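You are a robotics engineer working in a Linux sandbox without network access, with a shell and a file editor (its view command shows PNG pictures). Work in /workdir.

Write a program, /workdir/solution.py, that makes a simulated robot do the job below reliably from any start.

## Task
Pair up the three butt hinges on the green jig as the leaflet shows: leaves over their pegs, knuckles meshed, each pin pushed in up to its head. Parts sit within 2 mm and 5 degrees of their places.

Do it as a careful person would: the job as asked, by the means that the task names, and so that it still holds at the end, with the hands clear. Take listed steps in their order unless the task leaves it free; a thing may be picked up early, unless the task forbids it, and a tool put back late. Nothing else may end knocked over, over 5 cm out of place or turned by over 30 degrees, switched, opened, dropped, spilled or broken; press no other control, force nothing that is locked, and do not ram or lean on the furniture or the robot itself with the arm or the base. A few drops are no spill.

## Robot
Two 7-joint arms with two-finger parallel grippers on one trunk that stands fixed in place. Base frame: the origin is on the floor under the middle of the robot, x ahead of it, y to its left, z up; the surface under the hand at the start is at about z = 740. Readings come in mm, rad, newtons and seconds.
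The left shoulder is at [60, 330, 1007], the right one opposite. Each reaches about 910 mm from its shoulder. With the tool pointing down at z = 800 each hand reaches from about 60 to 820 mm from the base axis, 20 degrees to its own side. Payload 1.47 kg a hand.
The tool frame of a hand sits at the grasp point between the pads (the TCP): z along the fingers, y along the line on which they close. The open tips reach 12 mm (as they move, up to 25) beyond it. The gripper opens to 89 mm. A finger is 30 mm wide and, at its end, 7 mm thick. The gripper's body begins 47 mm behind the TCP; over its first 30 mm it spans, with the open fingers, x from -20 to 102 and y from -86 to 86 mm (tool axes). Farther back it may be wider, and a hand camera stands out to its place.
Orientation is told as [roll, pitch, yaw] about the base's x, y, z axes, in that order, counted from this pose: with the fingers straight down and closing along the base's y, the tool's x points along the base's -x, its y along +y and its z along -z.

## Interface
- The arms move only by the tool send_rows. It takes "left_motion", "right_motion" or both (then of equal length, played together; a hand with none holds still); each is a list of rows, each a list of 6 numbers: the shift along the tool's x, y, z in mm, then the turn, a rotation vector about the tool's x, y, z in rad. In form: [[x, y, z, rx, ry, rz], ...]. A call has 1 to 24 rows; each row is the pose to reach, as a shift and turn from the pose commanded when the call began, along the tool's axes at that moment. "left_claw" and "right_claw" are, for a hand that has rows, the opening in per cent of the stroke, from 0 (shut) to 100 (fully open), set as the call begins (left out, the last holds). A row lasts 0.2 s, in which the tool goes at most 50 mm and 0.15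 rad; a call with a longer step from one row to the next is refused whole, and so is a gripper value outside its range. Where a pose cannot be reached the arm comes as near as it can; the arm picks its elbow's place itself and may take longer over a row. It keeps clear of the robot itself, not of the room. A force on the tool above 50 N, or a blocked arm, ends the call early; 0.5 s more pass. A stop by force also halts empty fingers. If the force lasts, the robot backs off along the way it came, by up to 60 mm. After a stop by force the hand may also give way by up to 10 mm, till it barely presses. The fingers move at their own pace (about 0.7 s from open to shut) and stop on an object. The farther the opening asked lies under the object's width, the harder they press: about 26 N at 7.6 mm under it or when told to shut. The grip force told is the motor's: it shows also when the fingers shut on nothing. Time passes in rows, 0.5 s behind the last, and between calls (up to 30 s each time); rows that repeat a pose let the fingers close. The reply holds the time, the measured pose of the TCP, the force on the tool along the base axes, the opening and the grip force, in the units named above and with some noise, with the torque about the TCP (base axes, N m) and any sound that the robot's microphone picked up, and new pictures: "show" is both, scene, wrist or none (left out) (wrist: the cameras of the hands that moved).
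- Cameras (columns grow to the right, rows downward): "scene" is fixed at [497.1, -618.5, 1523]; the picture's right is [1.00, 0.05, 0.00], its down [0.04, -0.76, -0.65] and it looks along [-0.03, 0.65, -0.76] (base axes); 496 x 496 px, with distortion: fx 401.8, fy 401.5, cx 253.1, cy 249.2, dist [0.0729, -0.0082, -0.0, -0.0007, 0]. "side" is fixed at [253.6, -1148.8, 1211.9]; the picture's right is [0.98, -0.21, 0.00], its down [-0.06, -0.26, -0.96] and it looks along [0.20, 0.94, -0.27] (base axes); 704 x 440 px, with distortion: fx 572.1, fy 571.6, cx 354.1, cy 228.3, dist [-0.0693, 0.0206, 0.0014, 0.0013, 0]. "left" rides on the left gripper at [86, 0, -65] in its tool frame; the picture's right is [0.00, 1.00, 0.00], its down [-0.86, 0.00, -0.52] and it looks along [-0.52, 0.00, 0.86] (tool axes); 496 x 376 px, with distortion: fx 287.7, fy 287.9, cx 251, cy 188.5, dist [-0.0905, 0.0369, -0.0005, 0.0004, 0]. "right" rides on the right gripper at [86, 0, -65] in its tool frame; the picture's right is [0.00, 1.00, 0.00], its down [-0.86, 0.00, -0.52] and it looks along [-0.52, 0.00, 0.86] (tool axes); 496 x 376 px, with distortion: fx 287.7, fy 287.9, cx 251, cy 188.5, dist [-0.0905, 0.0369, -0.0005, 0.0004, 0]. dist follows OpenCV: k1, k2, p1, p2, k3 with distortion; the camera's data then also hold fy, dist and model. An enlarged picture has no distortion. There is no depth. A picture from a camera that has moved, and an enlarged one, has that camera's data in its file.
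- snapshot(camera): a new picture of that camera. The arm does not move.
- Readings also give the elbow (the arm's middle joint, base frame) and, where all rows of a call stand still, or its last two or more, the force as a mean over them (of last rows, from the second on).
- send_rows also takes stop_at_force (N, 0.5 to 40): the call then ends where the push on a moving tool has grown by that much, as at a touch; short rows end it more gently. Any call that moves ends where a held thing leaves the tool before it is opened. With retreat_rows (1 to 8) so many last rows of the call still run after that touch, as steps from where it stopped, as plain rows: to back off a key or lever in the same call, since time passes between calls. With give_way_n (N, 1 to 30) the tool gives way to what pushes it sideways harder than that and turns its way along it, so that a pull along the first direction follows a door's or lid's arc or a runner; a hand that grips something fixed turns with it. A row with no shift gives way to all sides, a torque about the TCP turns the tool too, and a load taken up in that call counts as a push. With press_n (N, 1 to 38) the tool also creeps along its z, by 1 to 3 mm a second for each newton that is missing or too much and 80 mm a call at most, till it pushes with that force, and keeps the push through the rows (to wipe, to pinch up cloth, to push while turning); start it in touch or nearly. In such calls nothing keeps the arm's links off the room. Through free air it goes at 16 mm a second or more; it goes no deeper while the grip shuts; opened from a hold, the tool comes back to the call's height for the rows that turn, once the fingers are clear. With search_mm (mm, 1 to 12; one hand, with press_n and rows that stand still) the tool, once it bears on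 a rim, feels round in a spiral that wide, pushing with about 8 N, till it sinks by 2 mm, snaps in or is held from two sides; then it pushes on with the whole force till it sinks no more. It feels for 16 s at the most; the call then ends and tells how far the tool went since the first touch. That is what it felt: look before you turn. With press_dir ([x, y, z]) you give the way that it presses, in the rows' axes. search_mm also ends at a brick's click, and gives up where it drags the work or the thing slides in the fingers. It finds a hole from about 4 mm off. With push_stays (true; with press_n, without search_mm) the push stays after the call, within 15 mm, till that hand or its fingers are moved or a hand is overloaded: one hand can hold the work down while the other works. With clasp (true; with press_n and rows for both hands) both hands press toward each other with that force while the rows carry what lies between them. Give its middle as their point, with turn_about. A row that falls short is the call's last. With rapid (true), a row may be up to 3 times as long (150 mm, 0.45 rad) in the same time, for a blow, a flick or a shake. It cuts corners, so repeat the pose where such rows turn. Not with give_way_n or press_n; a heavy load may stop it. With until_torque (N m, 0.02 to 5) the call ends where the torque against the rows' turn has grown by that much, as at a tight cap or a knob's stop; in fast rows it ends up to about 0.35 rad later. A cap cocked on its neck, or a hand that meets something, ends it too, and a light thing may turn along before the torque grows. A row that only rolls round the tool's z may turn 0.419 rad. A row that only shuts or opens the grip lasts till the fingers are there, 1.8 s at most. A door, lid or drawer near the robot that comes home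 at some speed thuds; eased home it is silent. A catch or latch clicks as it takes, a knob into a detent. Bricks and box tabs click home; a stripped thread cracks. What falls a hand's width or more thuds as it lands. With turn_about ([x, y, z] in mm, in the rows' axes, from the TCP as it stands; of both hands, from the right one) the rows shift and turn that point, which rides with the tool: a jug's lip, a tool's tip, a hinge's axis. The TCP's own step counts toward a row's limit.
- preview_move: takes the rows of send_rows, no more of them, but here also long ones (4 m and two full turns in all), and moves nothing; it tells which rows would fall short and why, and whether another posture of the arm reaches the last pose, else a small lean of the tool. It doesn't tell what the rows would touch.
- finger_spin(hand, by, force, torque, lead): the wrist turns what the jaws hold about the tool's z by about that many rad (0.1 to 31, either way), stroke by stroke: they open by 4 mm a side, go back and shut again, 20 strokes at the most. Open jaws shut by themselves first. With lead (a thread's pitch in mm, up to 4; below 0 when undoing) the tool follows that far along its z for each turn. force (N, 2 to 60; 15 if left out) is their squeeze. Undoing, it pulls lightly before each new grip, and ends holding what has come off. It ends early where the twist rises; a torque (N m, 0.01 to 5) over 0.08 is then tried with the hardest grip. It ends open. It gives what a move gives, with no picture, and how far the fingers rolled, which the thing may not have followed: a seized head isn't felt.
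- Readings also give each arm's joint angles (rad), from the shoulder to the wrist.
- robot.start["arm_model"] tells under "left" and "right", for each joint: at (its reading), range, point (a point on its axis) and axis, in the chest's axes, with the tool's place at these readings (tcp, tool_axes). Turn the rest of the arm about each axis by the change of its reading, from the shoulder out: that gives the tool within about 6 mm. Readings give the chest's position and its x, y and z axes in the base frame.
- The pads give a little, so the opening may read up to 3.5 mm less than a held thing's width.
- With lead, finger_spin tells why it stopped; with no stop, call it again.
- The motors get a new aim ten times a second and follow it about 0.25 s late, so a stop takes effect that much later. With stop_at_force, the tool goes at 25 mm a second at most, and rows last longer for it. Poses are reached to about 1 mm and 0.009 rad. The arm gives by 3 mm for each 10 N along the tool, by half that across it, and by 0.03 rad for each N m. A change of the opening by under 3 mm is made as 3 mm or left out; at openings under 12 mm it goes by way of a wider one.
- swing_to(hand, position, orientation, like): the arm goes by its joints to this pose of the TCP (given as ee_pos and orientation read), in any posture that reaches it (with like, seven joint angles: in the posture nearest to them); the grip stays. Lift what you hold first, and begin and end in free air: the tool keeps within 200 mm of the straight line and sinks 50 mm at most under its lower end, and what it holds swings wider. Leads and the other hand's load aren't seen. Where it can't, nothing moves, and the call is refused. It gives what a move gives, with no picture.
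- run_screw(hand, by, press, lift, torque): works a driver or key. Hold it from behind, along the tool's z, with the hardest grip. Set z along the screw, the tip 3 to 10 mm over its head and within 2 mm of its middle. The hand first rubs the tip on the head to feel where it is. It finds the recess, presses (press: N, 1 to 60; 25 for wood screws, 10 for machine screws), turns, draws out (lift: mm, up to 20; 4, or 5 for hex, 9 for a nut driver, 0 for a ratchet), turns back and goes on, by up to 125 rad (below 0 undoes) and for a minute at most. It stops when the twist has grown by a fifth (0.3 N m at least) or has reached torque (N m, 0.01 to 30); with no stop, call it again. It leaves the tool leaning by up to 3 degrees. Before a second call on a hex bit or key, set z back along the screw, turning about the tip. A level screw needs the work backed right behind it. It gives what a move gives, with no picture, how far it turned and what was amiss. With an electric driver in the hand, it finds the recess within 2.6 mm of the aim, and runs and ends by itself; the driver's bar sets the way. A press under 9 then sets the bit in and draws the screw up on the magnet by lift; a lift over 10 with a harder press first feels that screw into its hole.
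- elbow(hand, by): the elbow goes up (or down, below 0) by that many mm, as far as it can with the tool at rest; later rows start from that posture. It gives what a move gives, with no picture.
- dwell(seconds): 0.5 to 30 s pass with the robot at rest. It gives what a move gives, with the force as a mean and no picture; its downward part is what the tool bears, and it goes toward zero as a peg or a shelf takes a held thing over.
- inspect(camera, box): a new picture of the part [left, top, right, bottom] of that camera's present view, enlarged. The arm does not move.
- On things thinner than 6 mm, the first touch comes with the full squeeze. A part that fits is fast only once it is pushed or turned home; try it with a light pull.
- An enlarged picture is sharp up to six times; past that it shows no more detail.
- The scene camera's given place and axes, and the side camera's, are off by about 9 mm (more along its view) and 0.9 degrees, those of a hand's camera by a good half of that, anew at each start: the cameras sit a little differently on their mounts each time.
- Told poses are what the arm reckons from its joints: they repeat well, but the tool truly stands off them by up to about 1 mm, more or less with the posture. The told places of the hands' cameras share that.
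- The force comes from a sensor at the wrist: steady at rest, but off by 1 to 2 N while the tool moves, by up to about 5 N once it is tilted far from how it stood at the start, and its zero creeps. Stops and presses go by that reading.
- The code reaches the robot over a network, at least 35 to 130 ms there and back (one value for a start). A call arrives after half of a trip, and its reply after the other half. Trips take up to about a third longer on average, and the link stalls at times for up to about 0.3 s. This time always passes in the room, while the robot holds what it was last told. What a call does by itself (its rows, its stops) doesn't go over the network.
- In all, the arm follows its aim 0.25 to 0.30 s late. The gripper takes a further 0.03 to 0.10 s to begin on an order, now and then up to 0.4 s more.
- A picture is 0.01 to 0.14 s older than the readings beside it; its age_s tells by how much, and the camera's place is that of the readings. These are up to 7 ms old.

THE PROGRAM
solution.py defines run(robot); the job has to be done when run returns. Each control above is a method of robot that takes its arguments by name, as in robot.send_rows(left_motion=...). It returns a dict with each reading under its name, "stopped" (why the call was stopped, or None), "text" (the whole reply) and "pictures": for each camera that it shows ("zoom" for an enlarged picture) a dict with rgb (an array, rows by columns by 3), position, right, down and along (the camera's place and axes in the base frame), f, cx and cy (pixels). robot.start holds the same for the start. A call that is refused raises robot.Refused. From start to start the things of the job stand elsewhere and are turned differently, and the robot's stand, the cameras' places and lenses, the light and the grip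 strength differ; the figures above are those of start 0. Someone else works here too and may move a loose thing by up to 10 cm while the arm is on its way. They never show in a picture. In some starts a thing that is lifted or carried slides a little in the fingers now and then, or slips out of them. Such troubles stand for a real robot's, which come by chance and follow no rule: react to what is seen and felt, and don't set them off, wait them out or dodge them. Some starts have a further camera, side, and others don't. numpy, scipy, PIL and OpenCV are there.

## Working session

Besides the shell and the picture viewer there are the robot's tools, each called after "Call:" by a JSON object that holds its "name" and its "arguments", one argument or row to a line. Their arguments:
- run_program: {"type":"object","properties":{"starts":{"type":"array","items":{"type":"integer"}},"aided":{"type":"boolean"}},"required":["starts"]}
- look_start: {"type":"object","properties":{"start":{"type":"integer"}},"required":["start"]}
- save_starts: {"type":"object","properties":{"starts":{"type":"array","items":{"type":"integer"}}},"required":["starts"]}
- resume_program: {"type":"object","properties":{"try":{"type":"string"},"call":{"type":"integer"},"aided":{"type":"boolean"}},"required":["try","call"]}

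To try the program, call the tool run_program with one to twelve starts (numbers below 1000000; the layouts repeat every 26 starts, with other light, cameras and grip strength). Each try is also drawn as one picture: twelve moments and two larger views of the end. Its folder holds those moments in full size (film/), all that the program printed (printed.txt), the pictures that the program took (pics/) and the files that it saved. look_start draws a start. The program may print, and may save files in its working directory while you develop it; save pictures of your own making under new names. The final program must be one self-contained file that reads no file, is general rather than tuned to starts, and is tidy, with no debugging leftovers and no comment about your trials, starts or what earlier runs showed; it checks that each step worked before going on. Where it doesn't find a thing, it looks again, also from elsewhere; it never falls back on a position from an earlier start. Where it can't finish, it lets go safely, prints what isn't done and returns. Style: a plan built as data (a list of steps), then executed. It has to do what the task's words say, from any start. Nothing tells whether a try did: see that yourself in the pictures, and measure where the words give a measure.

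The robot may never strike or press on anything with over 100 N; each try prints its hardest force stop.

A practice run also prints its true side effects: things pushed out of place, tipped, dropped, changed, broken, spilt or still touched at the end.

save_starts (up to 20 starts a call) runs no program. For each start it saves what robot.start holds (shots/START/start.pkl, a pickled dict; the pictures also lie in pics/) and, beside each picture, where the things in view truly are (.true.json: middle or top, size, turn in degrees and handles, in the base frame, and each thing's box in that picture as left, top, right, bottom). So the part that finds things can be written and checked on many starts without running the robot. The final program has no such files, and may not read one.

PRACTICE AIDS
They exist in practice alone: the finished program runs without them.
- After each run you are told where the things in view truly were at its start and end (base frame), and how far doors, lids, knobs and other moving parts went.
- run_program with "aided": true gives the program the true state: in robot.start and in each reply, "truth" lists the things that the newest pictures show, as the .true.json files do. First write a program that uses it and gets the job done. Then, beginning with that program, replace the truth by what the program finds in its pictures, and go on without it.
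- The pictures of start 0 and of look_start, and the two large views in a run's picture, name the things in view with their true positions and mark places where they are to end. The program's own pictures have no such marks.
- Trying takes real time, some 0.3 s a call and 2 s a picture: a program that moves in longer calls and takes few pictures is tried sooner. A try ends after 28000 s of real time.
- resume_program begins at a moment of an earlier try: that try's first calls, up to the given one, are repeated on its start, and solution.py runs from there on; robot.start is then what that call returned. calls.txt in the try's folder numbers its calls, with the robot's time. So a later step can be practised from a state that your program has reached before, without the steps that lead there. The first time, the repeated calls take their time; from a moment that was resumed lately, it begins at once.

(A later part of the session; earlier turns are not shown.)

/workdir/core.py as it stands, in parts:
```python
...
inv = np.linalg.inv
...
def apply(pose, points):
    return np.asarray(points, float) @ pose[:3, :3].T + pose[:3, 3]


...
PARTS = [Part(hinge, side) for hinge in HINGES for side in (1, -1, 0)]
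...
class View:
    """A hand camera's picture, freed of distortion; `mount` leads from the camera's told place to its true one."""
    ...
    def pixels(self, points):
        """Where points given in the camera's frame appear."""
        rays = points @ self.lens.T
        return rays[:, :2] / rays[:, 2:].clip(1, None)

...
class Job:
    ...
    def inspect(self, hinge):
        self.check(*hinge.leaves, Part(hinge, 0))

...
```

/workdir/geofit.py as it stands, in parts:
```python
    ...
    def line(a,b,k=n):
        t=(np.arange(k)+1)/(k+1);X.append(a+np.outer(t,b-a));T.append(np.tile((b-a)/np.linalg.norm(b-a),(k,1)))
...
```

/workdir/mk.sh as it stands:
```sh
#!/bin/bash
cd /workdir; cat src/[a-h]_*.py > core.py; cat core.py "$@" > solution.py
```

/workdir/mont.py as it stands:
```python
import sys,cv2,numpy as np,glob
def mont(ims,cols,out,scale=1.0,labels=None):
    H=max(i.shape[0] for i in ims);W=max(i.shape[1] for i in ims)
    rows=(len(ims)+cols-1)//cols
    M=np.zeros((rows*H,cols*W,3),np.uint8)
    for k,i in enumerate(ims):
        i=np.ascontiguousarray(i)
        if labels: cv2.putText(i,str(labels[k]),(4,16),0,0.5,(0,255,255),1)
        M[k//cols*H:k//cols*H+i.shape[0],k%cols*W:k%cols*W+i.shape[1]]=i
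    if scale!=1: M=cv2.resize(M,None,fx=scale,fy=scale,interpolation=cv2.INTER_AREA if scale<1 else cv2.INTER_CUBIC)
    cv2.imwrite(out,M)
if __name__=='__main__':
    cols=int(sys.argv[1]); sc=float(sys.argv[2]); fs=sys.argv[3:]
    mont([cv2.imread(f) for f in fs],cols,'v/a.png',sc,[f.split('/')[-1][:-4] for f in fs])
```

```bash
        return offset[0] > -1.2 and norm(offset[:3]) < 2.5 and norm(offset[4:]) < 0.06
    return norm(offset[:2]) < 1.5 and abs(offset[2]) < 2 and norm(offset[3:]) < 0.05

E
cat > src/h_plan.py <<'E'

# ---------------------------------------------------------------- the plan

@dataclass(frozen=True)
class Step:
    title: str
    action: callable
    subjects: tuple = ()
    part: Part = None       # the step counts as done only while this part stays in place
    tries: int = 3


def hinge_steps(hinge):
    pin = Part(hinge, 0)
    return ([Step(f"lay the {leaf} over its pegs", Job.lay_leaf, (leaf,), leaf, 8) for leaf in hinge.leaves]
            + [Step(f"push the {pin} in up to its head", Job.insert_pin, (pin,), pin, 8)])


PLAN = ([Step("find the jig", Job.find_jig),
         Step("calibrate the right camera", Job.calibrate, (-1,)),
         Step("look over the parts on the right", Job.take_stock, (-1,)),
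         Step("calibrate the left camera", Job.calibrate, (1,)),
         Step("look over the parts on the left", Job.take_stock, (1,))]
        + [step for hinge in HINGES for step in hinge_steps(hinge)]
        + [Step(f"inspect the {hinge.finish} hinge", Job.inspect, (hinge,)) for hinge in HINGES[:-1]])


def run(robot):
    job, done, tries = Job(robot), set(), Counter()

    def open_steps():
        return [step for step in PLAN if not (step.part in job.bench.seated if step.part else step in done)]

    while (steps := open_steps()) and tries[steps[0]] < steps[0].tries:
        step = steps[0]
        tries[step] += 1
        try:
            step.action(job, *step.subjects)
            done.add(step)
        except (Setback, robot.Refused) as setback:
            print(f"Could not {step.title}: {setback}.")
    job.let_go()
    print("Not done: " + "; ".join(step.title for step in steps) if steps else "All three hinges are paired up.")
E
python3 - <<'E'
p='/workdir/src/a_geometry.py'; s=open(p).read()
s=s.replace('''    def holes(self, side):''','''    @property
    def leaves(self):
        return Part(self, 1), Part(self, -1)

    def holes(self, side):''')
open(p,'w').write(s)
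p='/workdir/src/f_grips.py'; s=open(p).read()
s=s.replace('''        self.seated = set()
''','''        self.handled = set()    # parts that may no longer lie as they came
        self.seated = set()
''')
open(p,'w').write(s)
E
cat > src/z_dev.py <<'E'


# ======== development logging
import pickle, traceback, sys, os, time
np.set_printoptions(precision=2,suppress=True,linewidth=200)
LOG=open('dev.txt','w'); N=[0]; CALL=[0]; TRUTH={}; PICS=[]; LAST={}; JOB=[None]; PEND=[]
def log(*a): print(*a,file=LOG,flush=True)
def fmt(v): return '['+' '.join(f'{x:.1f}' for x in v[:3])+'|'+' '.join(f'{1000*x:.0f}' for x in v[3:])+']'
def pfmt(p): return '('+' '.join(f'{x:.0f}' for x in p[:3,3])+f' h{math.degrees(heading(p)):.0f} p{math.degrees(math.asin(p[2,0])):.0f} r{math.degrees(math.atan2(p[2,1],p[2,2])):.0f})'
def caller(skip=('carry','travel','look_at')):
    f=sys._getframe(2)
    while f and (not isinstance(f.f_locals.get('self'),Job) or f.f_code.co_name in skip or f.f_code.co_name.startswith('<')): f=f.f_back
    return f.f_code.co_name if f else '?'
def draw(sightings,scale=2):
    ims={}
    for s in sightings:
        if not s.sought: continue
        im=ims.setdefault(id(s.view),cv2.resize(s.view.image[...,::-1].astype('uint8'),None,fx=scale,fy=scale,interpolation=cv2.INTER_CUBIC))
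        keep=s.support,s.shown; r=s.measure(sightings,2); s.support,s.shown=keep
        if not r: continue
        for q,o in zip(s.view.pixels(apply(s.place(),r[0])),r[2]):
            x,y=np.round((q+.5)*scale-.5).astype(int); im[y:y+2,x:x+2]=(0,255,0) if abs(o)<.9 else (0,0,255)
    return list(ims.values())
_fit=fit
def fit(sightings,unknowns,*a,**k):
    r=_fit(sightings,unknowns,*a,**k); N[0]+=1; c=caller()
    sup=' '.join(f'{s.support:.2f}/{s.shown:.1f}' for s in sightings if s.sought and s.shown>.02)
    if c=='measure_load' and len(sightings)==2:
        PEND.append(sightings[0].support)
        if len(PEND)>1: return r
    if c=='seat_offset' and LAST.get('scan'): return r
    log(f'   f{N[0]}',c,' '.join(fmt(u.offset) for u in unknowns[:2]),pfmt(unknowns[0].pose) if c=='recognise' else '','sup',sup)
    cv2.imwrite(f'f{N[0]:03d}.jpg',draw(sightings)[-1])
    return r
_move=Arm.move
def move(self,*p,**k):
    r=_move(self,*p,**k); e=six(inv(p[-1])@self.pose); e[:3]=(self.pose-p[-1])[:3,3]
    if k.get('force') or not r: log(f'   c{CALL[0]}',caller(),self.name[0],self.pose[:3,3].round(1),'err',fmt(e),'F',LAST['r'][self.name+'_force'],'gap',self.gap,(self.stopped or '')[:90], '' if r else 'SHORT')
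    if not r and not self.stopped: log('   TEXT',LAST['r']['text'][:300].replace('\n',' | '),LAST['r'][self.name+'_joint angles'])
    return r
Arm.move=move
def wrap(cls,name,before=None,after=None):
    f=getattr(cls,name)
    def g(self,*a,**k):
        if before: before(self,*a,**k)
        r=f(self,*a,**k)
        if after: after(r,self,*a,**k)
        return r
    setattr(cls,name,g)
def tname(p): return str(p).replace('pin','button-head pin')
def terr(part,pose):
    t=TRUTH.get(tname(part))
    return '' if t is None or pose is None else f"truth-est {(np.array(t['centre'])-part.middle(pose)).round(1)} yaw {(t['yaw']+(-90 if part.side>0 else 90)-math.degrees(heading(pose))+180)%360-180:.0f} tilt {t['tilt']}"
wrap(Arm,'set_gap',after=lambda r,s,g: log(f'   c{CALL[0]} gap',s.gap,'F',LAST['r'][s.name+'_force'],s.stopped or ''))
wrap(Job,'recognise',after=lambda r,s,part,views: log(f'  RECOG c{CALL[0]} {part} q {r[0]:.2f}',r[1] is not None and pfmt(r[1]),terr(part,r[1])))
wrap(Job,'put_down',before=lambda s: log('  PUTDOWN',s.load.part))
def _ml0(s): PEND.clear(); LAST['hold']=s.load.pose
def _ml(r,s):
    d=six(inv(LAST['hold'])@s.load.pose)
    log(f'  HELD c{CALL[0]}',fmt(d),'sups',' '.join(f'{100*x:.0f}' for x in PEND),terr(s.load.part,s.load_pose()),'SLID' if norm(d[:3])>3 or norm(d[4:])>.04 else '')
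wrap(Job,'measure_load',_ml0,_ml)
def _so0(s,v,part,starts=(0,)): LAST['scan']=len(starts)>1
wrap(Job,'seat_offset',_so0,lambda r,s,v,part,*a: log(f'  SEAT c{CALL[0]} {part}',r is not None and fmt(r),terr(part,s.arm.jig@part.seat)))
def _cg(r,s,arm,part,fitting):
    log('  GRIP',arm.name,fitting,r and (f'#{[id(g) for g in grips(part)].index(id(r))} lean {math.asin(r.pose[0,2]):.2f} roll {r.pose[2,1]:.2f} spare {r.spare} room {s.room_for_arm(arm,s.lies[part]@r.pose):.0f}'))
wrap(Bench,'choose_grip',after=_cg)
def _step(step):
    def act(job,*a):
        JOB[0]=job; log('==',step.title,'call',CALL[0],'t',LAST.get('r',{}).get('time_s'))
        try: step.action(job,*a)
        except Exception as e:
            log('SETBACK',f'c{CALL[0]}',step.title,':',type(e).__name__,e); raise
        if step.action is Job.take_stock:
            log('  wall',job.bench.wall,'jig',pfmt(job.arm.jig),'d',job.bench.wall-job.arm.jig[1,3])
            for p,l in job.bench.lies.items():
                if (p.side>0)==(a[0]>0): log('  STOCK',p,p in job.bench.racks,terr(p,l))
    return Step(step.title,act,step.subjects,step.part,step.tries)
PLAN=[_step(s) for s in PLAN]
class Spy:
    def __init__(s,r): s._r=r; s.start=r.start; s.Refused=r.Refused
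    def __getattr__(s,n):
        f=getattr(s._r,n)
        def g(**k):
            try: r=f(**k)
            except s.Refused as e:
                log('   REFUSED',n,str(e)[:200]); raise
            CALL[0]+=1
            if 'time_s' in r and 'left_force' in r: LAST['r']=r
            job=JOB[0]; held=tname(job.load.part) if job and job.load else None
            for t in r.get('truth') or []:
                key=t['name']+('L' if t['name']=='parts board' and t['centre'][1]>0 else ''); o=TRUTH.get(key); TRUTH[key]=t
                if o and key!=held and any(w in key for w in ('leaf','pin','board')) and (norm(np.subtract(o['centre'],t['centre']))>3.5 or abs((o['yaw']-t['yaw']+180)%360-180)>3):
                    log('   TRUTH c%d'%CALL[0],key,o['centre'],o['yaw'],'->',t['centre'],t['yaw'],'tilt',t['tilt'])
            if r.get('stopped') and 'force' not in r['stopped'] and 'push' not in r['stopped']: log('   STOP c%d'%CALL[0],n,r['stopped'][:150])
            snd=[l for l in r.get('text','').split('\n') if 'sound' in l.lower() or 'heard' in l.lower()]
            if snd: log('   SOUND',snd)
            if n in('snapshot','inspect'):
                a=job and job.arms[1 if k['camera']=='left' else -1]
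                PICS.append(dict(call=CALL[0],who=caller(),pic=r['pictures'][k['camera']],truth=r.get('truth'),side=a.side,gap=a.gap,mount=a.mount,wood=a.wood,jig=a.jig,pose=a.pose,
                    seated=[PARTS.index(p) for p in job.bench.seated],lies={PARTS.index(p):l for p,l in job.bench.lies.items()},load=job.load and (PARTS.index(job.load.part),job.load.pose)))
            return r
        return g
_run=run
def run(robot):
    t0=time.process_time()
    try: _run(Spy(robot))
    except Exception: log(traceback.format_exc()); print('EXC',traceback.format_exc()[-300:])
    log('END calls',CALL[0],'t',LAST['r']['time_s'],'cpu',round(time.process_time()-t0))
    job=JOB[0]
    if TRUTH: log('FINAL',' '.join(f"{norm(np.array(TRUTH[tname(p)]['centre'])-p.middle(job.arm.jig@p.seat)):.1f}" for p in PARTS if tname(p) in TRUTH))
    pickle.dump(PICS,open('pics.pkl','wb'))
E
./mk.sh src/z_dev.py && python3 - <<'E'
from core import *
import time
for part in PARTS:
    t=time.time(); G=grips(part); print(part,len(G),round(time.time()-t,2))
class A: pass
import pickle
st=pickle.load(open('shots/0/start.pkl','rb'))
class R: start=st
arms={1:Arm(R,'left',1),-1:Arm(R,'right',-1)}
b=Bench(); b.wall=585
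for a in arms.values(): a.jig=shift(614,40,740)
for i,part in enumerate(PARTS):
    for name,rest in (('rack',part.racked),('flat',part.flat)):
        b.lies={part:shift(500,200 if part.side>0 else -200)@turn(z=.3)@rest}; b.racks={part:b.lies[part]} if name=='rack' else {}
        t=time.time(); g=b.choose_grip(arms[1 if part.side>0 else -1],part,True)
        print(part,name,g and [id(x) for x in grips(part)].index(id(g)),round(time.time()-t,2))
    b.seated.add(part)
E
```

```text
steel three-knuckle leaf 96 0.03
steel two-knuckle leaf 64 0.0
steel pin 60 0.03
brass three-knuckle leaf 96 0.03
brass two-knuckle leaf 64 0.0
brass pin 60 0.0
black three-knuckle leaf 96 0.05
black two-knuckle leaf 64 0.0
black pin 60 0.0
steel three-knuckle leaf rack 0 0.09
steel three-knuckle leaf flat 8 0.02
steel two-knuckle leaf rack 0 0.05
steel two-knuckle leaf flat 8 0.02
steel pin rack 0 0.1
steel pin flat 1 0.03
brass three-knuckle leaf rack 0 0.09
brass three-knuckle leaf flat 8 0.02
brass two-knuckle leaf rack 0 0.05
brass two-knuckle leaf flat 8 0.03
brass pin rack 0 0.08
brass pin flat 1 0.04
black three-knuckle leaf rack 0 0.08
black three-knuckle leaf flat 8 0.05
black two-knuckle leaf rack 0 0.05
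black two-knuckle leaf flat 8 0.03
black pin rack 0 0.08
black pin flat 1 0.04
```

Call:
{"name": "run_program", "arguments": {
  "starts": [3,4,5,8],
  "aided": true
}}

```text
start 3: the program ran to its end; ended at 404 s after 266 calls; force stops 0; side effects: none; picture: runs/014_start3/film.png
truly, at the start (base frame, mm): steel three-knuckle leaf middle [472.0, 322.0, 768.0], turned 53.0 degrees; steel two-knuckle leaf middle [422.0, -161.0, 768.0], turned -107.0 degrees; steel button-head pin middle [701.0, -157.0, 765.0], turned -84.0 degrees; brass three-knuckle leaf middle [559.0, 437.0, 768.0], turned 53.0 degrees; brass two-knuckle leaf middle [402.0, -230.0, 768.0], turned -107.0 degrees; brass button-head pin middle [701.0, -208.0, 765.0], turned -84.0 degrees; black three-knuckle leaf middle [515.0, 380.0, 768.0], turned 53.0 degrees; black two-knuckle leaf middle [443.0, -92.0, 768.0], turned -107.0 degrees; black button-head pin middle [700.0, -258.0, 765.0], turned -84.0 degrees; brass wire guide middle [509.0, -685.0, 756.0], turned -90.0 degrees; grooved roller middle [519.0, -600.0, 748.0], turned -90.0 degrees; brass wire guide middle [509.0, -780.0, 756.0], turned -90.0 degrees; grooved roller middle [514.0, -525.0, 748.0], turned -90.0 degrees; grooved roller middle [604.0, -575.0, 748.0], turned -90.0 degrees; parts board middle [515.0, 380.0, 751.0], turned -127.0 degrees; grooved roller middle [599.0, -495.0, 748.0], turned -90.0 degrees
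truly, at the end (base frame, mm): steel three-knuckle leaf middle [664.0, 204.0, 780.0], turned 90.0 degrees; steel two-knuckle leaf middle [664.0, 172.0, 780.0], turned -90.0 degrees; steel button-head pin middle [657.0, 188.0, 780.0], turned -90.0 degrees; brass three-knuckle leaf middle [658.0, 104.0, 780.0], turned 90.0 degrees; brass two-knuckle leaf middle [658.0, 75.0, 780.0], turned -90.0 degrees; brass button-head pin middle [651.0, 90.0, 780.0], turned -90.0 degrees; black three-knuckle leaf middle [652.0, 5.0, 780.0], turned 90.0 degrees; black two-knuckle leaf middle [652.0, -21.0, 780.0], turned -90.0 degrees; black button-head pin middle [645.0, -8.0, 780.0], turned -90.0 degrees; parts board middle [422.0, -161.0, 751.0], turned -107.0 degrees; parts board middle [515.0, 380.0, 751.0], turned -127.0 degrees; grooved roller middle [529.0, -450.0, 748.0], turned -90.0 degrees; grooved roller middle [514.0, -525.0, 748.0], turned -90.0 degrees; pin cradle middle [699.0, -208.0, 752.0], turned -84.0 degrees; grooved roller middle [599.0, -495.0, 748.0], turned -90.0 degrees
Could not inspect the brass hinge: the brass pin is not in its place.
All three hinges are paired up.

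start 4: the program ran to its end; ended at 649 s after 412 calls; force stops 0; side effects: none; picture: runs/014_start4/film.png
truly, at the start (base frame, mm): steel three-knuckle leaf middle [518.0, 31.0, 768.0], turned 100.0 degrees; steel two-knuckle leaf middle [453.0, -242.0, 768.0], turned -96.0 degrees; steel button-head pin middle [672.0, -284.0, 765.0], turned -64.0 degrees; brass three-knuckle leaf middle [493.0, 173.0, 768.0], turned 100.0 degrees; brass two-knuckle leaf middle [446.0, -313.0, 768.0], turned -96.0 degrees; brass button-head pin middle [688.0, -332.0, 765.0], turned -64.0 degrees; black three-knuckle leaf middle [505.0, 102.0, 768.0], turned 100.0 degrees; black two-knuckle leaf middle [460.0, -170.0, 768.0], turned -96.0 degrees; black button-head pin middle [705.0, -379.0, 765.0], turned -64.0 degrees; parts board middle [453.0, -242.0, 751.0], turned -96.0 degrees; parts board middle [505.0, 102.0, 751.0], turned -80.0 degrees; pin cradle middle [686.0, -332.0, 752.0], turned -64.0 degrees; grooved roller middle [579.0, -600.0, 748.0], turned -90.0 degrees
truly, at the end (base frame, mm): steel three-knuckle leaf middle [714.0, 54.0, 780.0], turned 90.0 degrees; steel two-knuckle leaf middle [714.0, 22.0, 780.0], turned -90.0 degrees; steel button-head pin middle [707.0, 38.0, 780.0], turned -90.0 degrees; brass three-knuckle leaf middle [493.0, 173.0, 768.0], turned 100.0 degrees; brass two-knuckle leaf middle [446.0, -313.0, 768.0], turned -96.0 degrees; brass button-head pin middle [688.0, -332.0, 765.0], turned -64.0 degrees; black three-knuckle leaf middle [505.0, 102.0, 768.0], turned 100.0 degrees; black two-knuckle leaf middle [460.0, -170.0, 768.0], turned -96.0 degrees; black button-head pin middle [705.0, -379.0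, 765.0], turned -64.0 degrees; parts board middle [453.0, -242.0, 751.0], turned -96.0 degrees; parts board middle [505.0, 102.0, 751.0], turned -80.0 degrees; grooved roller middle [579.0, -600.0, 748.0], turned -90.0 degrees; pin cradle middle [686.0, -332.0, 752.0], turned -64.0 degrees; grooved roller middle [564.0, -675.0, 748.0], turned -90.0 degrees
Could not push the steel pin in up to its head: it does not enter the knuckle.
Could not push the steel pin in up to its head: it does not line up.
Could not push the steel pin in up to its head: the steel pin is not in its place.
Could not push the steel pin in up to its head: it is not to be seen.
Could not push the steel pin in up to its head: it is not to be seen.
Could not push the steel pin in up to its head: it is not to be seen.
Could not push the steel pin in up to its head: the steel pin is not in its place.
Could not push the steel pin in up to its head: it is not to be seen.
Not done: push the steel pin in up to its head; lay the brass three-knuckle leaf over its pegs; lay the brass two-knuckle leaf over its pegs; push the brass pin in up to its head; lay the black three-knuckle leaf over its pegs; lay the black two-knuckle leaf over its pegs; push the black pin in up to its head; inspect the steel hinge; inspect the brass hinge

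start 5: the program ran to its end; ended at 600 s after 400 calls; force stops 0; side effects: none; picture: runs/014_start5/film.png
truly, at the start (base frame, mm): steel three-knuckle leaf middle [700.0, 321.0, 768.0], turned 70.0 degrees; steel two-knuckle leaf middle [600.0, -262.0, 768.0], turned -66.0 degrees; steel button-head pin middle [754.0, -176.0, 765.0], turned -90.0 degrees; brass three-knuckle leaf middle [749.0, 457.0, 768.0], turned 70.0 degrees; brass two-knuckle leaf middle [630.0, -328.0, 768.0], turned -66.0 degrees; brass button-head pin middle [749.0, -226.0, 765.0], turned -90.0 degrees; black three-knuckle leaf middle [724.0, 389.0, 768.0], turned 70.0 degrees; black two-knuckle leaf middle [571.0, -197.0, 768.0], turned -66.0 degrees; black button-head pin middle [743.0, -276.0, 765.0], turned -90.0 degrees; grooved roller middle [614.0, -575.0, 748.0], turned -90.0 degrees; grooved roller middle [619.0, -650.0, 748.0], turned -90.0 degrees; brass wire guide middle [609.0, -735.0, 756.0], turned -90.0 degrees; grooved roller middle [629.0, -500.0, 748.0], turned -90.0 degrees; brass wire guide middle [609.0, -830.0, 756.0], turned -90.0 degrees; grooved roller middle [699.0, -545.0, 748.0], turned -90.0 degrees
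truly, at the end (base frame, mm): steel three-knuckle leaf middle [764.0, 154.0, 780.0], turned 90.0 degrees; steel two-knuckle leaf middle [764.0, 122.0, 780.0], turned -90.0 degrees; steel button-head pin middle [757.0, 138.0, 780.0], turned -90.0 degrees; brass three-knuckle leaf middle [749.0, 457.0, 768.0], turned 70.0 degrees; brass two-knuckle leaf middle [630.0, -328.0, 768.0], turned -66.0 degrees; brass button-head pin middle [749.0, -226.0, 765.0], turned -90.0 degrees; black three-knuckle leaf middle [724.0, 389.0, 768.0], turned 70.0 degrees; black two-knuckle leaf middle [571.0, -197.0, 768.0], turned -66.0 degrees; black button-head pin middle [743.0, -276.0, 765.0], turned -90.0 degrees; parts board middle [600.0, -262.0, 751.0], turned -66.0 degrees; grooved roller middle [629.0, -500.0, 748.0], turned -90.0 degrees
Could not push the steel pin in up to its head: it does not line up.
Could not push the steel pin in up to its head: the fingers met something.
Could not push the steel pin in up to its head: the steel pin is not in its place.
Could not push the steel pin in up to its head: it is not to be seen.
Could not push the steel pin in up to its head: it is not to be seen.
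Could not push the steel pin in up to its head: it is not to be seen.
Could not push the steel pin in up to its head: it is not to be seen.
Could not push the steel pin in up to its head: it is not to be seen.
Not done: push the steel pin in up to its head; lay the brass three-knuckle leaf over its pegs; lay the brass two-knuckle leaf over its pegs; push the brass pin in up to its head; lay the black three-knuckle leaf over its pegs; lay the black two-knuckle leaf over its pegs; push the black pin in up to its head; inspect the steel hinge; inspect the brass hinge

start 8: the program ran to its end; ended at 595 s after 390 calls; force stops 0; side effects: none; picture: runs/014_start8/film.png
truly, at the start (base frame, mm): steel three-knuckle leaf middle [697.0, 195.0, 768.0], turned 90.0 degrees; steel two-knuckle leaf middle [577.0, -351.0, 768.0], turned -75.0 degrees; steel button-head pin middle [734.0, -266.0, 765.0], turned -83.0 degrees; brass three-knuckle leaf middle [696.0, 339.0, 768.0], turned 90.0 degrees; brass two-knuckle leaf middle [596.0, -421.0, 768.0], turned -75.0 degrees; brass button-head pin middle [734.0, -317.0, 765.0], turned -83.0 degrees; black three-knuckle leaf middle [696.0, 267.0, 768.0], turned 90.0 degrees; black two-knuckle leaf middle [558.0, -282.0, 768.0], turned -75.0 degrees; black button-head pin middle [735.0, -367.0, 765.0], turned -83.0 degrees; grooved roller middle [564.0, -675.0, 748.0], turned -90.0 degrees; grooved roller middle [579.0, -600.0, 748.0], turned -90.0 degrees; grooved roller middle [569.0, -750.0, 748.0], turned -90.0 degrees; parts board middle [696.0, 267.0, 751.0], turned -90.0 degrees; grooved roller middle [649.0, -645.0, 748.0], turned -90.0 degrees; grooved roller middle [654.0, -725.0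, 748.0], turned -90.0 degrees
truly, at the end (base frame, mm): steel three-knuckle leaf middle [714.0, 54.0, 780.0], turned 90.0 degrees; steel two-knuckle leaf middle [714.0, 22.0, 780.0], turned -90.0 degrees; steel button-head pin middle [707.0, 38.0, 780.0], turned -90.0 degrees; brass three-knuckle leaf middle [696.0, 339.0, 768.0], turned 90.0 degrees; brass two-knuckle leaf middle [596.0, -421.0, 768.0], turned -75.0 degrees; brass button-head pin middle [734.0, -317.0, 765.0], turned -82.0 degrees; black three-knuckle leaf middle [696.0, 267.0, 768.0], turned 90.0 degrees; black two-knuckle leaf middle [558.0, -282.0, 768.0], turned -75.0 degrees; black button-head pin middle [735.0, -367.0, 765.0], turned -82.0 degrees; parts board middle [577.0, -351.0, 751.0], turned -75.0 degrees; grooved roller middle [579.0, -600.0, 748.0], turned -90.0 degrees; parts board middle [696.0, 267.0, 751.0], turned -90.0 degrees; grooved roller middle [564.0, -675.0, 748.0], turned -90.0 degrees
Could not push the steel pin in up to its head: the steel pin is not in its place.
Could not push the steel pin in up to its head: it is not to be seen.
Could not push the steel pin in up to its head: it is not to be seen.
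Could not push the steel pin in up to its head: it is not to be seen.
Could not push the steel pin in up to its head: it is not to be seen.
Could not push the steel pin in up to its head: it is not to be seen.
Could not push the steel pin in up to its head: it is not to be seen.
Could not push the steel pin in up to its head: it is not to be seen.
Not done: push the steel pin in up to its head; lay the brass three-knuckle leaf over its pegs; lay the brass two-knuckle leaf over its pegs; push the brass pin in up to its head; lay the black three-knuckle leaf over its pegs; lay the black two-knuckle leaf over its pegs; push the black pin in up to its head; inspect the steel hinge; inspect the brass hinge
```

```bash
cd /workdir && sed -n '1,/lay the brass three/p' runs/014_start8/dev.txt | cut -c1-200 | head -100
```

```text
== find the jig call 0 t None
== calibrate the right camera call 4 t 7.5
   f1 calibrate [0.8 4.5 -10.8|-7 3 11] [-7.6 2.8 -0.1|-1 -0 -6]  sup 0.75/1.0 0.73/0.9 0.83/0.9
   f2 calibrate [1.1 5.1 -10.9|-7 0 8] [-8.5 2.9 0.0|-0 -0 -3]  sup 0.81/1.0 0.75/0.9 0.84/0.9 0.53/1.0 0.41/1.0
== look over the parts on the right call 12 t 17.9
  wall inf jig (664 -61 740 h-0 p0 r-0) d inf
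  STOCK steel two-knuckle leaf True truth-est [1.2 0.6 0. ] yaw 0 tilt 0
  STOCK steel pin True truth-est [ 0.8  0.4 -0. ] yaw 2 tilt 11
  STOCK brass two-knuckle leaf True truth-est [ 1.4 -0.1  0. ] yaw 0 tilt 0
  STOCK brass pin True truth-est [ 0.8 -0.1 -0. ] yaw 2 tilt 11
  STOCK black two-knuckle leaf True truth-est [-0.4 -1.2  0. ] yaw 0 tilt 0
  STOCK black pin True truth-est [ 3.2  0.5 -0. ] yaw 2 tilt 11
== calibrate the left camera call 14 t 21.3
   f3 calibrate [0.0 -3.8 12.0|-2 -7 13] [3.1 8.9 0.0|1 -0 -27]  sup 0.78/1.0 0.80/0.9 0.82/0.9
   f4 calibrate [-0.8 -3.3 11.7|-2 -6 6] [2.8 9.4 0.2|-0 -0 -21]  sup 0.78/1.0 0.85/0.9 0.84/0.9 0.61/0.6 0.75/0.8
== look over the parts on the left call 22 t 39.7
  wall 490.52802748514 jig (664 -61 740 h0 p0 r-0) d 551.6122158231932
  STOCK steel three-knuckle leaf True truth-est [-0.2 -0.5  0. ] yaw 0 tilt 0
  STOCK brass three-knuckle leaf True truth-est [ 0.2 -0.1  0. ] yaw 0 tilt 0
  STOCK black three-knuckle leaf True truth-est [-1.2  0.3  0. ] yaw 0 tilt 0
== lay the steel three-knuckle leaf over its pegs call 24 t 43.0
   f5 recognise [-0.2 0.2 0.2|0 -2 11] (697 178 762 h1 p0 r0) sup 0.80/1.0 0.70/1.0
   f6 recognise [0.4 0.1 -0.2|-0 -0 26] (827 67 762 h-89 p0 r-0) sup 0.27/0.5 0.26/0.8
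   f7 recognise [0.4 -1.6 -1.9|-1 1 8] (705 180 738 h0 p-0 r-0) sup 0.40/1.0 0.58/1.0
   f8 recognise [-0.6 -0.5 0.6|0 0 3] (701 256 741 h0 p-0 r0) sup 0.39/1.0 0.20/1.0
   f9 recognise [-0.7 -0.9 1.2|-68 -92 -5] (701 179 747 h-0 p5 r-4) sup 0.21/1.0 0.60/1.0
   f10 recognise [-0.0 -0.3 3.0|-8 -11 4] (700 255 749 h0 p1 r-0) sup 0.42/1.0 0.38/1.0
   f11 recognise [-0.7 0.2 6.0|6 -9 11] (697 178 762 h1 p1 r0) sup 0.80/1.0 0.71/1.0
   f12 recognise [5.3 8.6 -8.5|402 -71 6] (837 61 748 h-95 p4 r23) sup 0.54/0.6 0.58/0.8
   f13 recognise [0.4 -0.7 -5.9|3 -8 11] (697 178 762 h1 p0 r0) sup 0.81/1.0 0.71/1.0
   f14 recognise [0.0 -0.2 -6.4|13 -0 12] (657 178 762 h1 p0 r1) sup 0.45/1.0 0.42/1.0
   f15 recognise [1.3 -0.0 -11.4|-54 -68 12] (697 179 771 h1 p4 r-3) sup 0.60/1.0 0.43/1.0
   f16 recognise [-0.5 -0.4 -9.3|-21 44 14] (657 178 773 h1 p-3 r-1) sup 0.37/1.0 0.33/1.0
  RECOG c29 steel three-knuckle leaf q 0.79 (697 178 762 h1 p0 r0) truth-est [ 0.3  0.9 -0.2] yaw -1 tilt 0
  GRIP left True #0 lean 0.45 roll 0.14 spare 10 room 201
   f17 grasp [0.4 0.2 0.4|1 1 -2]  sup 0.71/0.9
   c33 grasp l [696.5 197.2 786.7] err [0.8 -0.0 -0.2|-3 3 -2] F [0.1, -0.1, 0.1] gap 54.7  
   c34 gap 44.3 F [0.3, -0.1, 0.0] 
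   f18 measure_load [0.1 -0.4 0.1|-0 12 2]  sup 0.78/0.7
   f27 measure_load [0.5 -0.6 0.1|-0 -0 -1]  sup 0.86/0.4
  HELD c38 [0.1 -0.4 0.1|-0 12 2] sups 78 72 72 48 36 47 54 47 50 truth-est [ 0.3  1.2 -0.4] yaw -1 tilt 0 
   f28 measure_load [0.0 0.1 0.1|3 4 -1]  sup 0.82/0.7
   f37 measure_load [0.2 0.2 0.0|0 0 1]  sup 0.91/0.4
  HELD c40 [0.0 0.1 0.1|3 4 -1] sups 82 79 76 50 41 50 59 48 53 truth-est [ 0.3  0.8 -1.3] yaw -0 tilt 1 
   c41 lower_leaf l [713.3  56.2 799. ] err [0.5 0.1 0.6|-4 -1 1] F [-0.1, -0.3, -0.4] gap 44.3  
   c42 gap 55.4 F [0.3, 0.0, 0.1] 
   f38 seat_offset [-0.2 0.3 -0.3|-0 -0 -1]  sup 0.95/0.6
   f39 seat_offset [-0.1 0.3 -0.1|3 -5 -7]  sup 0.81/1.0
  SEAT c46 steel three-knuckle leaf [-0.1 0.3 -0.1|3 -5 -7] truth-est [0.2 1.  0.1] yaw -0 tilt 0
== lay the steel two-knuckle leaf over its pegs call 46 t 76.7
   f40 recognise [-0.1 0.5 0.4|0 -0 3] (573 -336 762 h15 p0 r0) sup 0.89/1.0 0.84/1.0
   f41 recognise [-0.7 0.1 0.7|0 0 2] (611 -326 763 h15 p-0 r0) sup 0.48/1.0 0.42/1.0
  RECOG c53 steel two-knuckle leaf q 0.90 (573 -336 762 h15 p0 r0) truth-est [-0.   0.5 -0.4] yaw -0 tilt 0
  GRIP right True #0 lean 0.45 roll -0.14 spare 10 room 831
   f42 grasp [0.1 -0.3 -0.5|2 -0 0]  sup 0.85/1.0
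   c57 grasp r [ 566.1 -357.9  785.9] err [0.5 0.1 -0.2|2 -2 1] F [-0.3, -0.4, 0.4] gap 54.7  
   c58 gap 44.3 F [-0.4, -0.3, 0.3] 
   f43 measure_load [0.3 0.0 -0.4|3 4 -1]  sup 0.85/1.0
   f52 measure_load [-0.4 -0.2 0.1|-1 2 -1]  sup 0.87/0.4 0.90/0.4
  HELD c62 [0.3 0.0 -0.4|3 4 -1] sups 85 84 81 52 44 45 53 44 55 truth-est [-0.3  0.3  0.3] yaw 0 tilt 0 
   f53 measure_load [-0.0 0.0 0.2|3 -2 1]  sup 0.85/1.0
   f62 measure_load [0.0 0.3 0.4|0 2 -0]  sup 0.90/0.3 0.86/0.4
  HELD c64 [-0.0 0.0 0.2|3 -2 1] sups 85 84 86 57 48 54 55 54 63 truth-est [-0.5  1.1 -0.4] yaw -0 tilt 0 
   c65 lower_leaf r [701.6  18.8 802.2] err [0.0 0.3 1.1|-5 4 4] F [0.0, -0.5, 1.6] gap 44.3  
   c66 gap 55.4 F [-0.3, -0.6, 0.1] 
   f63 seat_offset [0.2 0.1 -0.8|-0 -0 -2]  sup 0.78/0.6
   f64 seat_offset [-0.4 0.1 0.6|5 2 -2]  sup 0.79/1.0
  SEAT c70 steel three-knuckle leaf [-0.4 0.1 0.6|5 2 -2] truth-est [-0.7  0.6  0.5] yaw 0 tilt 0
   f65 seat_offset [-0.1 0.1 0.2|0 -1 1]  sup 0.89/0.6 0.81/0.9
   f66 seat_offset [-0.3 -0.0 -0.4|-17 1 8]  sup 0.80/0.9
  SEAT c70 steel two-knuckle leaf [-0.3 -0.0 -0.4|-17 1 8] truth-est [-0.3  0.5  0.3] yaw 0 tilt 0
== push the steel pin in up to its head call 70 t 109.7
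   f67 recognise [-0.1 2.6 1.0|-0 -1 -46] (690 -272 766 h7 p0 r-0) sup 0.92/1.0 0.89/1.0
   f68 recognise [1.0 1.7 0.8|-0 -1 -45] (716 -269 766 h7 p0 r-0) sup 0.56/1.0 0.55/1.0
  RECOG c74 steel pin q 0.94 (690 -272 766 h7 p0 r-0) truth-est [ 0.6  0.8 -1.1] yaw -0 tilt 11
  GRIP right True #0 lean 0.75 roll 0.00 spare 10 room 778
   f69 grasp [0.5 -0.2 -0.0|0 -0 -1]  sup 0.86/1.0
   c78 grasp r [ 675.  -275.1  785.4] err [0.6 -0.5 -0.1|-5 3 -1] F [-0.4, -0.4, 0.2] gap 23.0  
   c79 gap 13.0 F [-0.1, -0.1, 1.0] 
   f70 measure_load [0.3 -0.7 -2.5|-0 13 -1]  sup 0.74/1.0
   f79 measure_load [0.3 -0.1 0.3|2 -2 3]  sup 0.77/0.4 0.70/0.4 0.61/0.4
  HELD c83 [0.3 -0.7 -2.5|-5 13 -1] sups 74 66 69 63 59 63 64 51 65 truth-est [-0.5  0.7  1.1] yaw 1 tilt 11 
   f80 measure_load [0.1 -0.1 -1.3|-0 -24 1]  sup 0.77/1.0
   f89 measure_load [0.3 -0.2 -0.2|0 -2 1]  sup 0.72/0.3 0.74/0.3 0.79/0.2
  HELD c85 [0.1 -0.1 -1.3|-2 -24 1] sups 77 71 69 62 60 62 68 65 71 truth-est [-0.6  0.7  1.7] yaw -0 tilt 11 
   c86 enter_pin r [556.8  37.9 803. ] err [-0.1 0.4 -0.5|2 5 -2] F [-0.4, -0.4, -0.1] gap 13.0  
   c87 push_home r [641.   37.2 803.3] err [0.1 -0.2 -0.3|3 -3 -0] F [-0.7, 0.3, -1.4] gap 13.0  
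   c88 push_home r [649.1  37.6 803.1] err [-1.8 0.2 -0.5|-9 -9 -1] F [-6.2, -1.7, 0.2] gap 13.0  
   c89 gap 24.1 F [-0.5, -0.3, 0.2] 
   f90 seat_offset [0.1 -0.1 -0.6|-1 0 -3]  sup 0.84/0.5 0.82/0.9
   f91 seat_offset [-0.2 0.2 0.6|7 1 4]  sup 0.81/0.9
  SEAT c93 steel three-knuckle leaf [-0.2 0.2 0.6|7 1 4] truth-est [-0.9  0.9  0.4] yaw 0 tilt 0
   f92 seat_offset [-0.1 0.2 0.4|-0 0 1]  sup 0.86/0.5 0.84/0.9
   f93 seat_offset [0.0 -0.2 -0.4|-16 -0 2]  sup 0.76/0.9
  SEAT c93 steel two-knuckle leaf [0.0 -0.2 -0.4|-16 -0 2] truth-est [-0.6  0.7  0.1] yaw 0 tilt 0
   f94 seat_offset [0.0 -0.1 0.0|1 1 1]  sup 0.87/0.5 0.82/0.9 0.81/0.9
   f95 seat_offset [-1.4 -0.2 0.0|-0 -0 0]  sup 0.44/0.4
  SEAT c93 steel pin False truth-est [-1.7  0.8 -0. ] yaw 0 tilt 11
SETBACK c93 push the steel pin in up to its head : Setback the steel pin is not in its place
== push the steel pin in up to its head call 93 t 147.5
```

```bash
cd /workdir && python3 - <<'E'
import cv2,pickle
from mont import mont
R='runs/014_start8/'
P=pickle.load(open(R+'pics.pkl','rb'))
p=[p for p in P if p['call']==93][0]
raw=cv2.resize(p['pic']['rgb'][...,::-1],None,fx=2,fy=2,interpolation=cv2.INTER_CUBIC)
f=cv2.imread(R+'f095.jpg')
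z=lambda im:cv2.resize(im[400:650,380:630],None,fx=3,fy=3,interpolation=cv2.INTER_CUBIC)
mont([f[:,120:870],z(f),cv2.imread(R+'f080.jpg')[:,120:870],z(raw)],2,'v/a.png',0.8)
E
```

```text
(no output)
```

View /workdir/v/a.png

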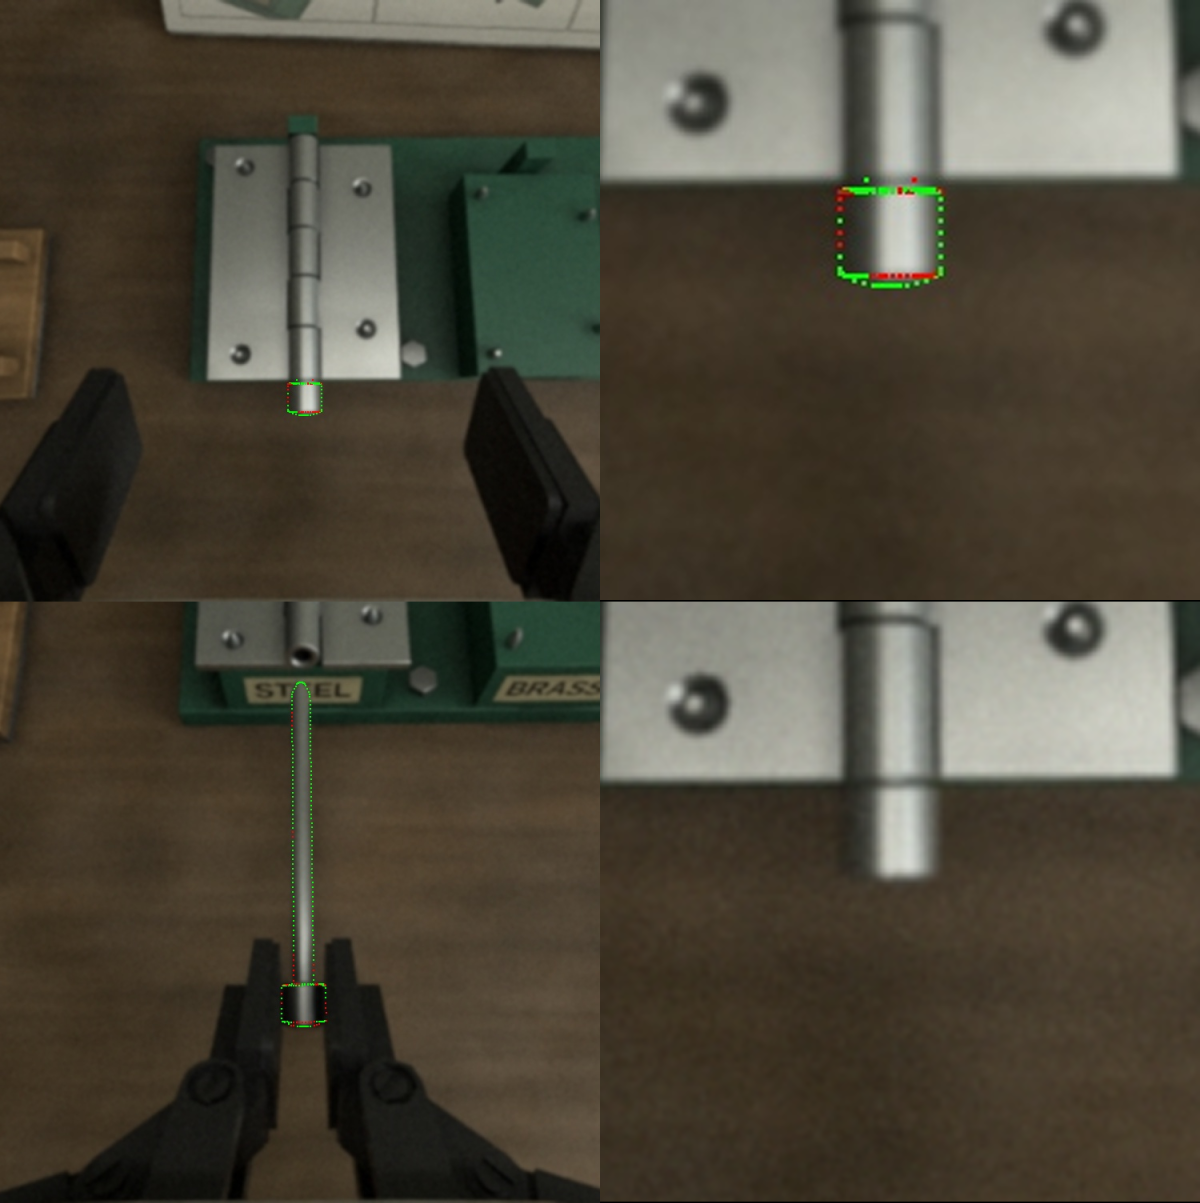

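```bash
cd /workdir && cat > src/x1.py <<'E'

import pickle
def run(robot):
    out=[]
    p=robot.snapshot(camera='right')['pictures']['right']; out.append(p)
    out.append(robot.inspect(camera='right',box=[212,215,294,277])['pictures']['zoom'])
    pickle.dump(out,open('o.pkl','wb'))
E
./mk.sh src/x1.py; sed -n 90,95p runs/014_start8/calls.txt | cut -c1-150
```

```text
90 145.3 s send_rows
91 146.3 s send_rows
92 147.5 s send_rows
93 147.6 s snapshot
94 149.3 s send_rows
95 149.4 s snapshot
```

Call:
{"name": "resume_program", "arguments": {
  "try": "014_start8",
  "call": 93
}}

```text
start 8: the program ran to its end; ended at 148 s after 2 calls; force stops 0; side effects: none; picture: runs/015_start8/film.png
truly, at the start (base frame, mm): steel three-knuckle leaf middle [697.0, 195.0, 768.0], turned 90.0 degrees; steel two-knuckle leaf middle [577.0, -351.0, 768.0], turned -75.0 degrees; steel button-head pin middle [734.0, -266.0, 765.0], turned -83.0 degrees; brass three-knuckle leaf middle [696.0, 339.0, 768.0], turned 90.0 degrees; brass two-knuckle leaf middle [596.0, -421.0, 768.0], turned -75.0 degrees; brass button-head pin middle [734.0, -317.0, 765.0], turned -83.0 degrees; black three-knuckle leaf middle [696.0, 267.0, 768.0], turned 90.0 degrees; black two-knuckle leaf middle [558.0, -282.0, 768.0], turned -75.0 degrees; black button-head pin middle [735.0, -367.0, 765.0], turned -83.0 degrees; grooved roller middle [564.0, -675.0, 748.0], turned -90.0 degrees; grooved roller middle [579.0, -600.0, 748.0], turned -90.0 degrees; grooved roller middle [569.0, -750.0, 748.0], turned -90.0 degrees; parts board middle [696.0, 267.0, 751.0], turned -90.0 degrees; grooved roller middle [649.0, -645.0, 748.0], turned -90.0 degrees; grooved roller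 middle [654.0, -725.0, 748.0], turned -90.0 degrees
truly, at the end (base frame, mm): steel three-knuckle leaf middle [714.0, 54.0, 780.0], turned 90.0 degrees; steel two-knuckle leaf middle [714.0, 22.0, 780.0], turned -90.0 degrees; steel button-head pin middle [707.0, 38.0, 780.0], turned -90.0 degrees; brass three-knuckle leaf middle [696.0, 339.0, 768.0], turned 90.0 degrees; brass two-knuckle leaf middle [596.0, -421.0, 768.0], turned -75.0 degrees; brass button-head pin middle [734.0, -317.0, 765.0], turned -82.0 degrees; black three-knuckle leaf middle [696.0, 267.0, 768.0], turned 90.0 degrees; black two-knuckle leaf middle [558.0, -282.0, 768.0], turned -75.0 degrees; black button-head pin middle [735.0, -367.0, 765.0], turned -82.0 degrees; parts board middle [696.0, 267.0, 751.0], turned -90.0 degrees; leaflet middle [935.0, -104.0, 873.0], turned -93.0 degrees; pin cradle middle [732.0, -317.0, 752.0], turned -82.0 degrees; parts board middle [577.0, -351.0, 751.0], turned -75.0 degrees
```

```bash
cd /workdir && python3 - <<'E'
import cv2,pickle
from core import *
o=pickle.load(open('runs/015_start8/o.pkl','rb'))
P=pickle.load(open('runs/014_start8/pics.pkl','rb'))
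p=[p for p in P if p['call']==93][0]
z=o[1]; print(z['rgb'].shape,{k:v for k,v in z.items() if k!='rgb'})
v=View(z,88.9,p['mount'])
im=np.clip(255*(z['rgb'][...,::-1]/255.)**.6,0,255).astype('uint8')
im=cv2.resize(im,None,fx=2,fy=2,interpolation=cv2.INTER_CUBIC)
seat=p['jig']@PARTS[2].seat
print(apply(inv(seat)@v.camera,(0,0,0)))
for x in range(-14,3,1):
    q=v.pixels(apply(inv(v.camera)@seat,[(x,0,6.5),(x,-8,0),(x,-9.5,0)]))*2+.5
    cv2.circle(im,tuple(q[0].round().astype(int)),1,(0,0,255),-1)
    cv2.line(im,tuple(q[1].round().astype(int)),tuple(q[2].round().astype(int)),(0,255,255) if x%5 else (0,0,255))
cv2.imwrite('v/a.png',im)
E
```

```text
(375, 496, 3) {'position': array([668.1,  36.9, 951. ]), 'right': array([ 0.0011, -1.    , -0.0022]), 'down': array([-9.815e-01, -7.000e-04, -1.916e-01]), 'along': array([ 0.1916,  0.0025, -0.9815]), 'f': 1718.5, 'cx': 235.9, 'cy': -158.6, 'age_s': 0.041}
[ -3.17149364  -1.23560682 180.49752119]
```

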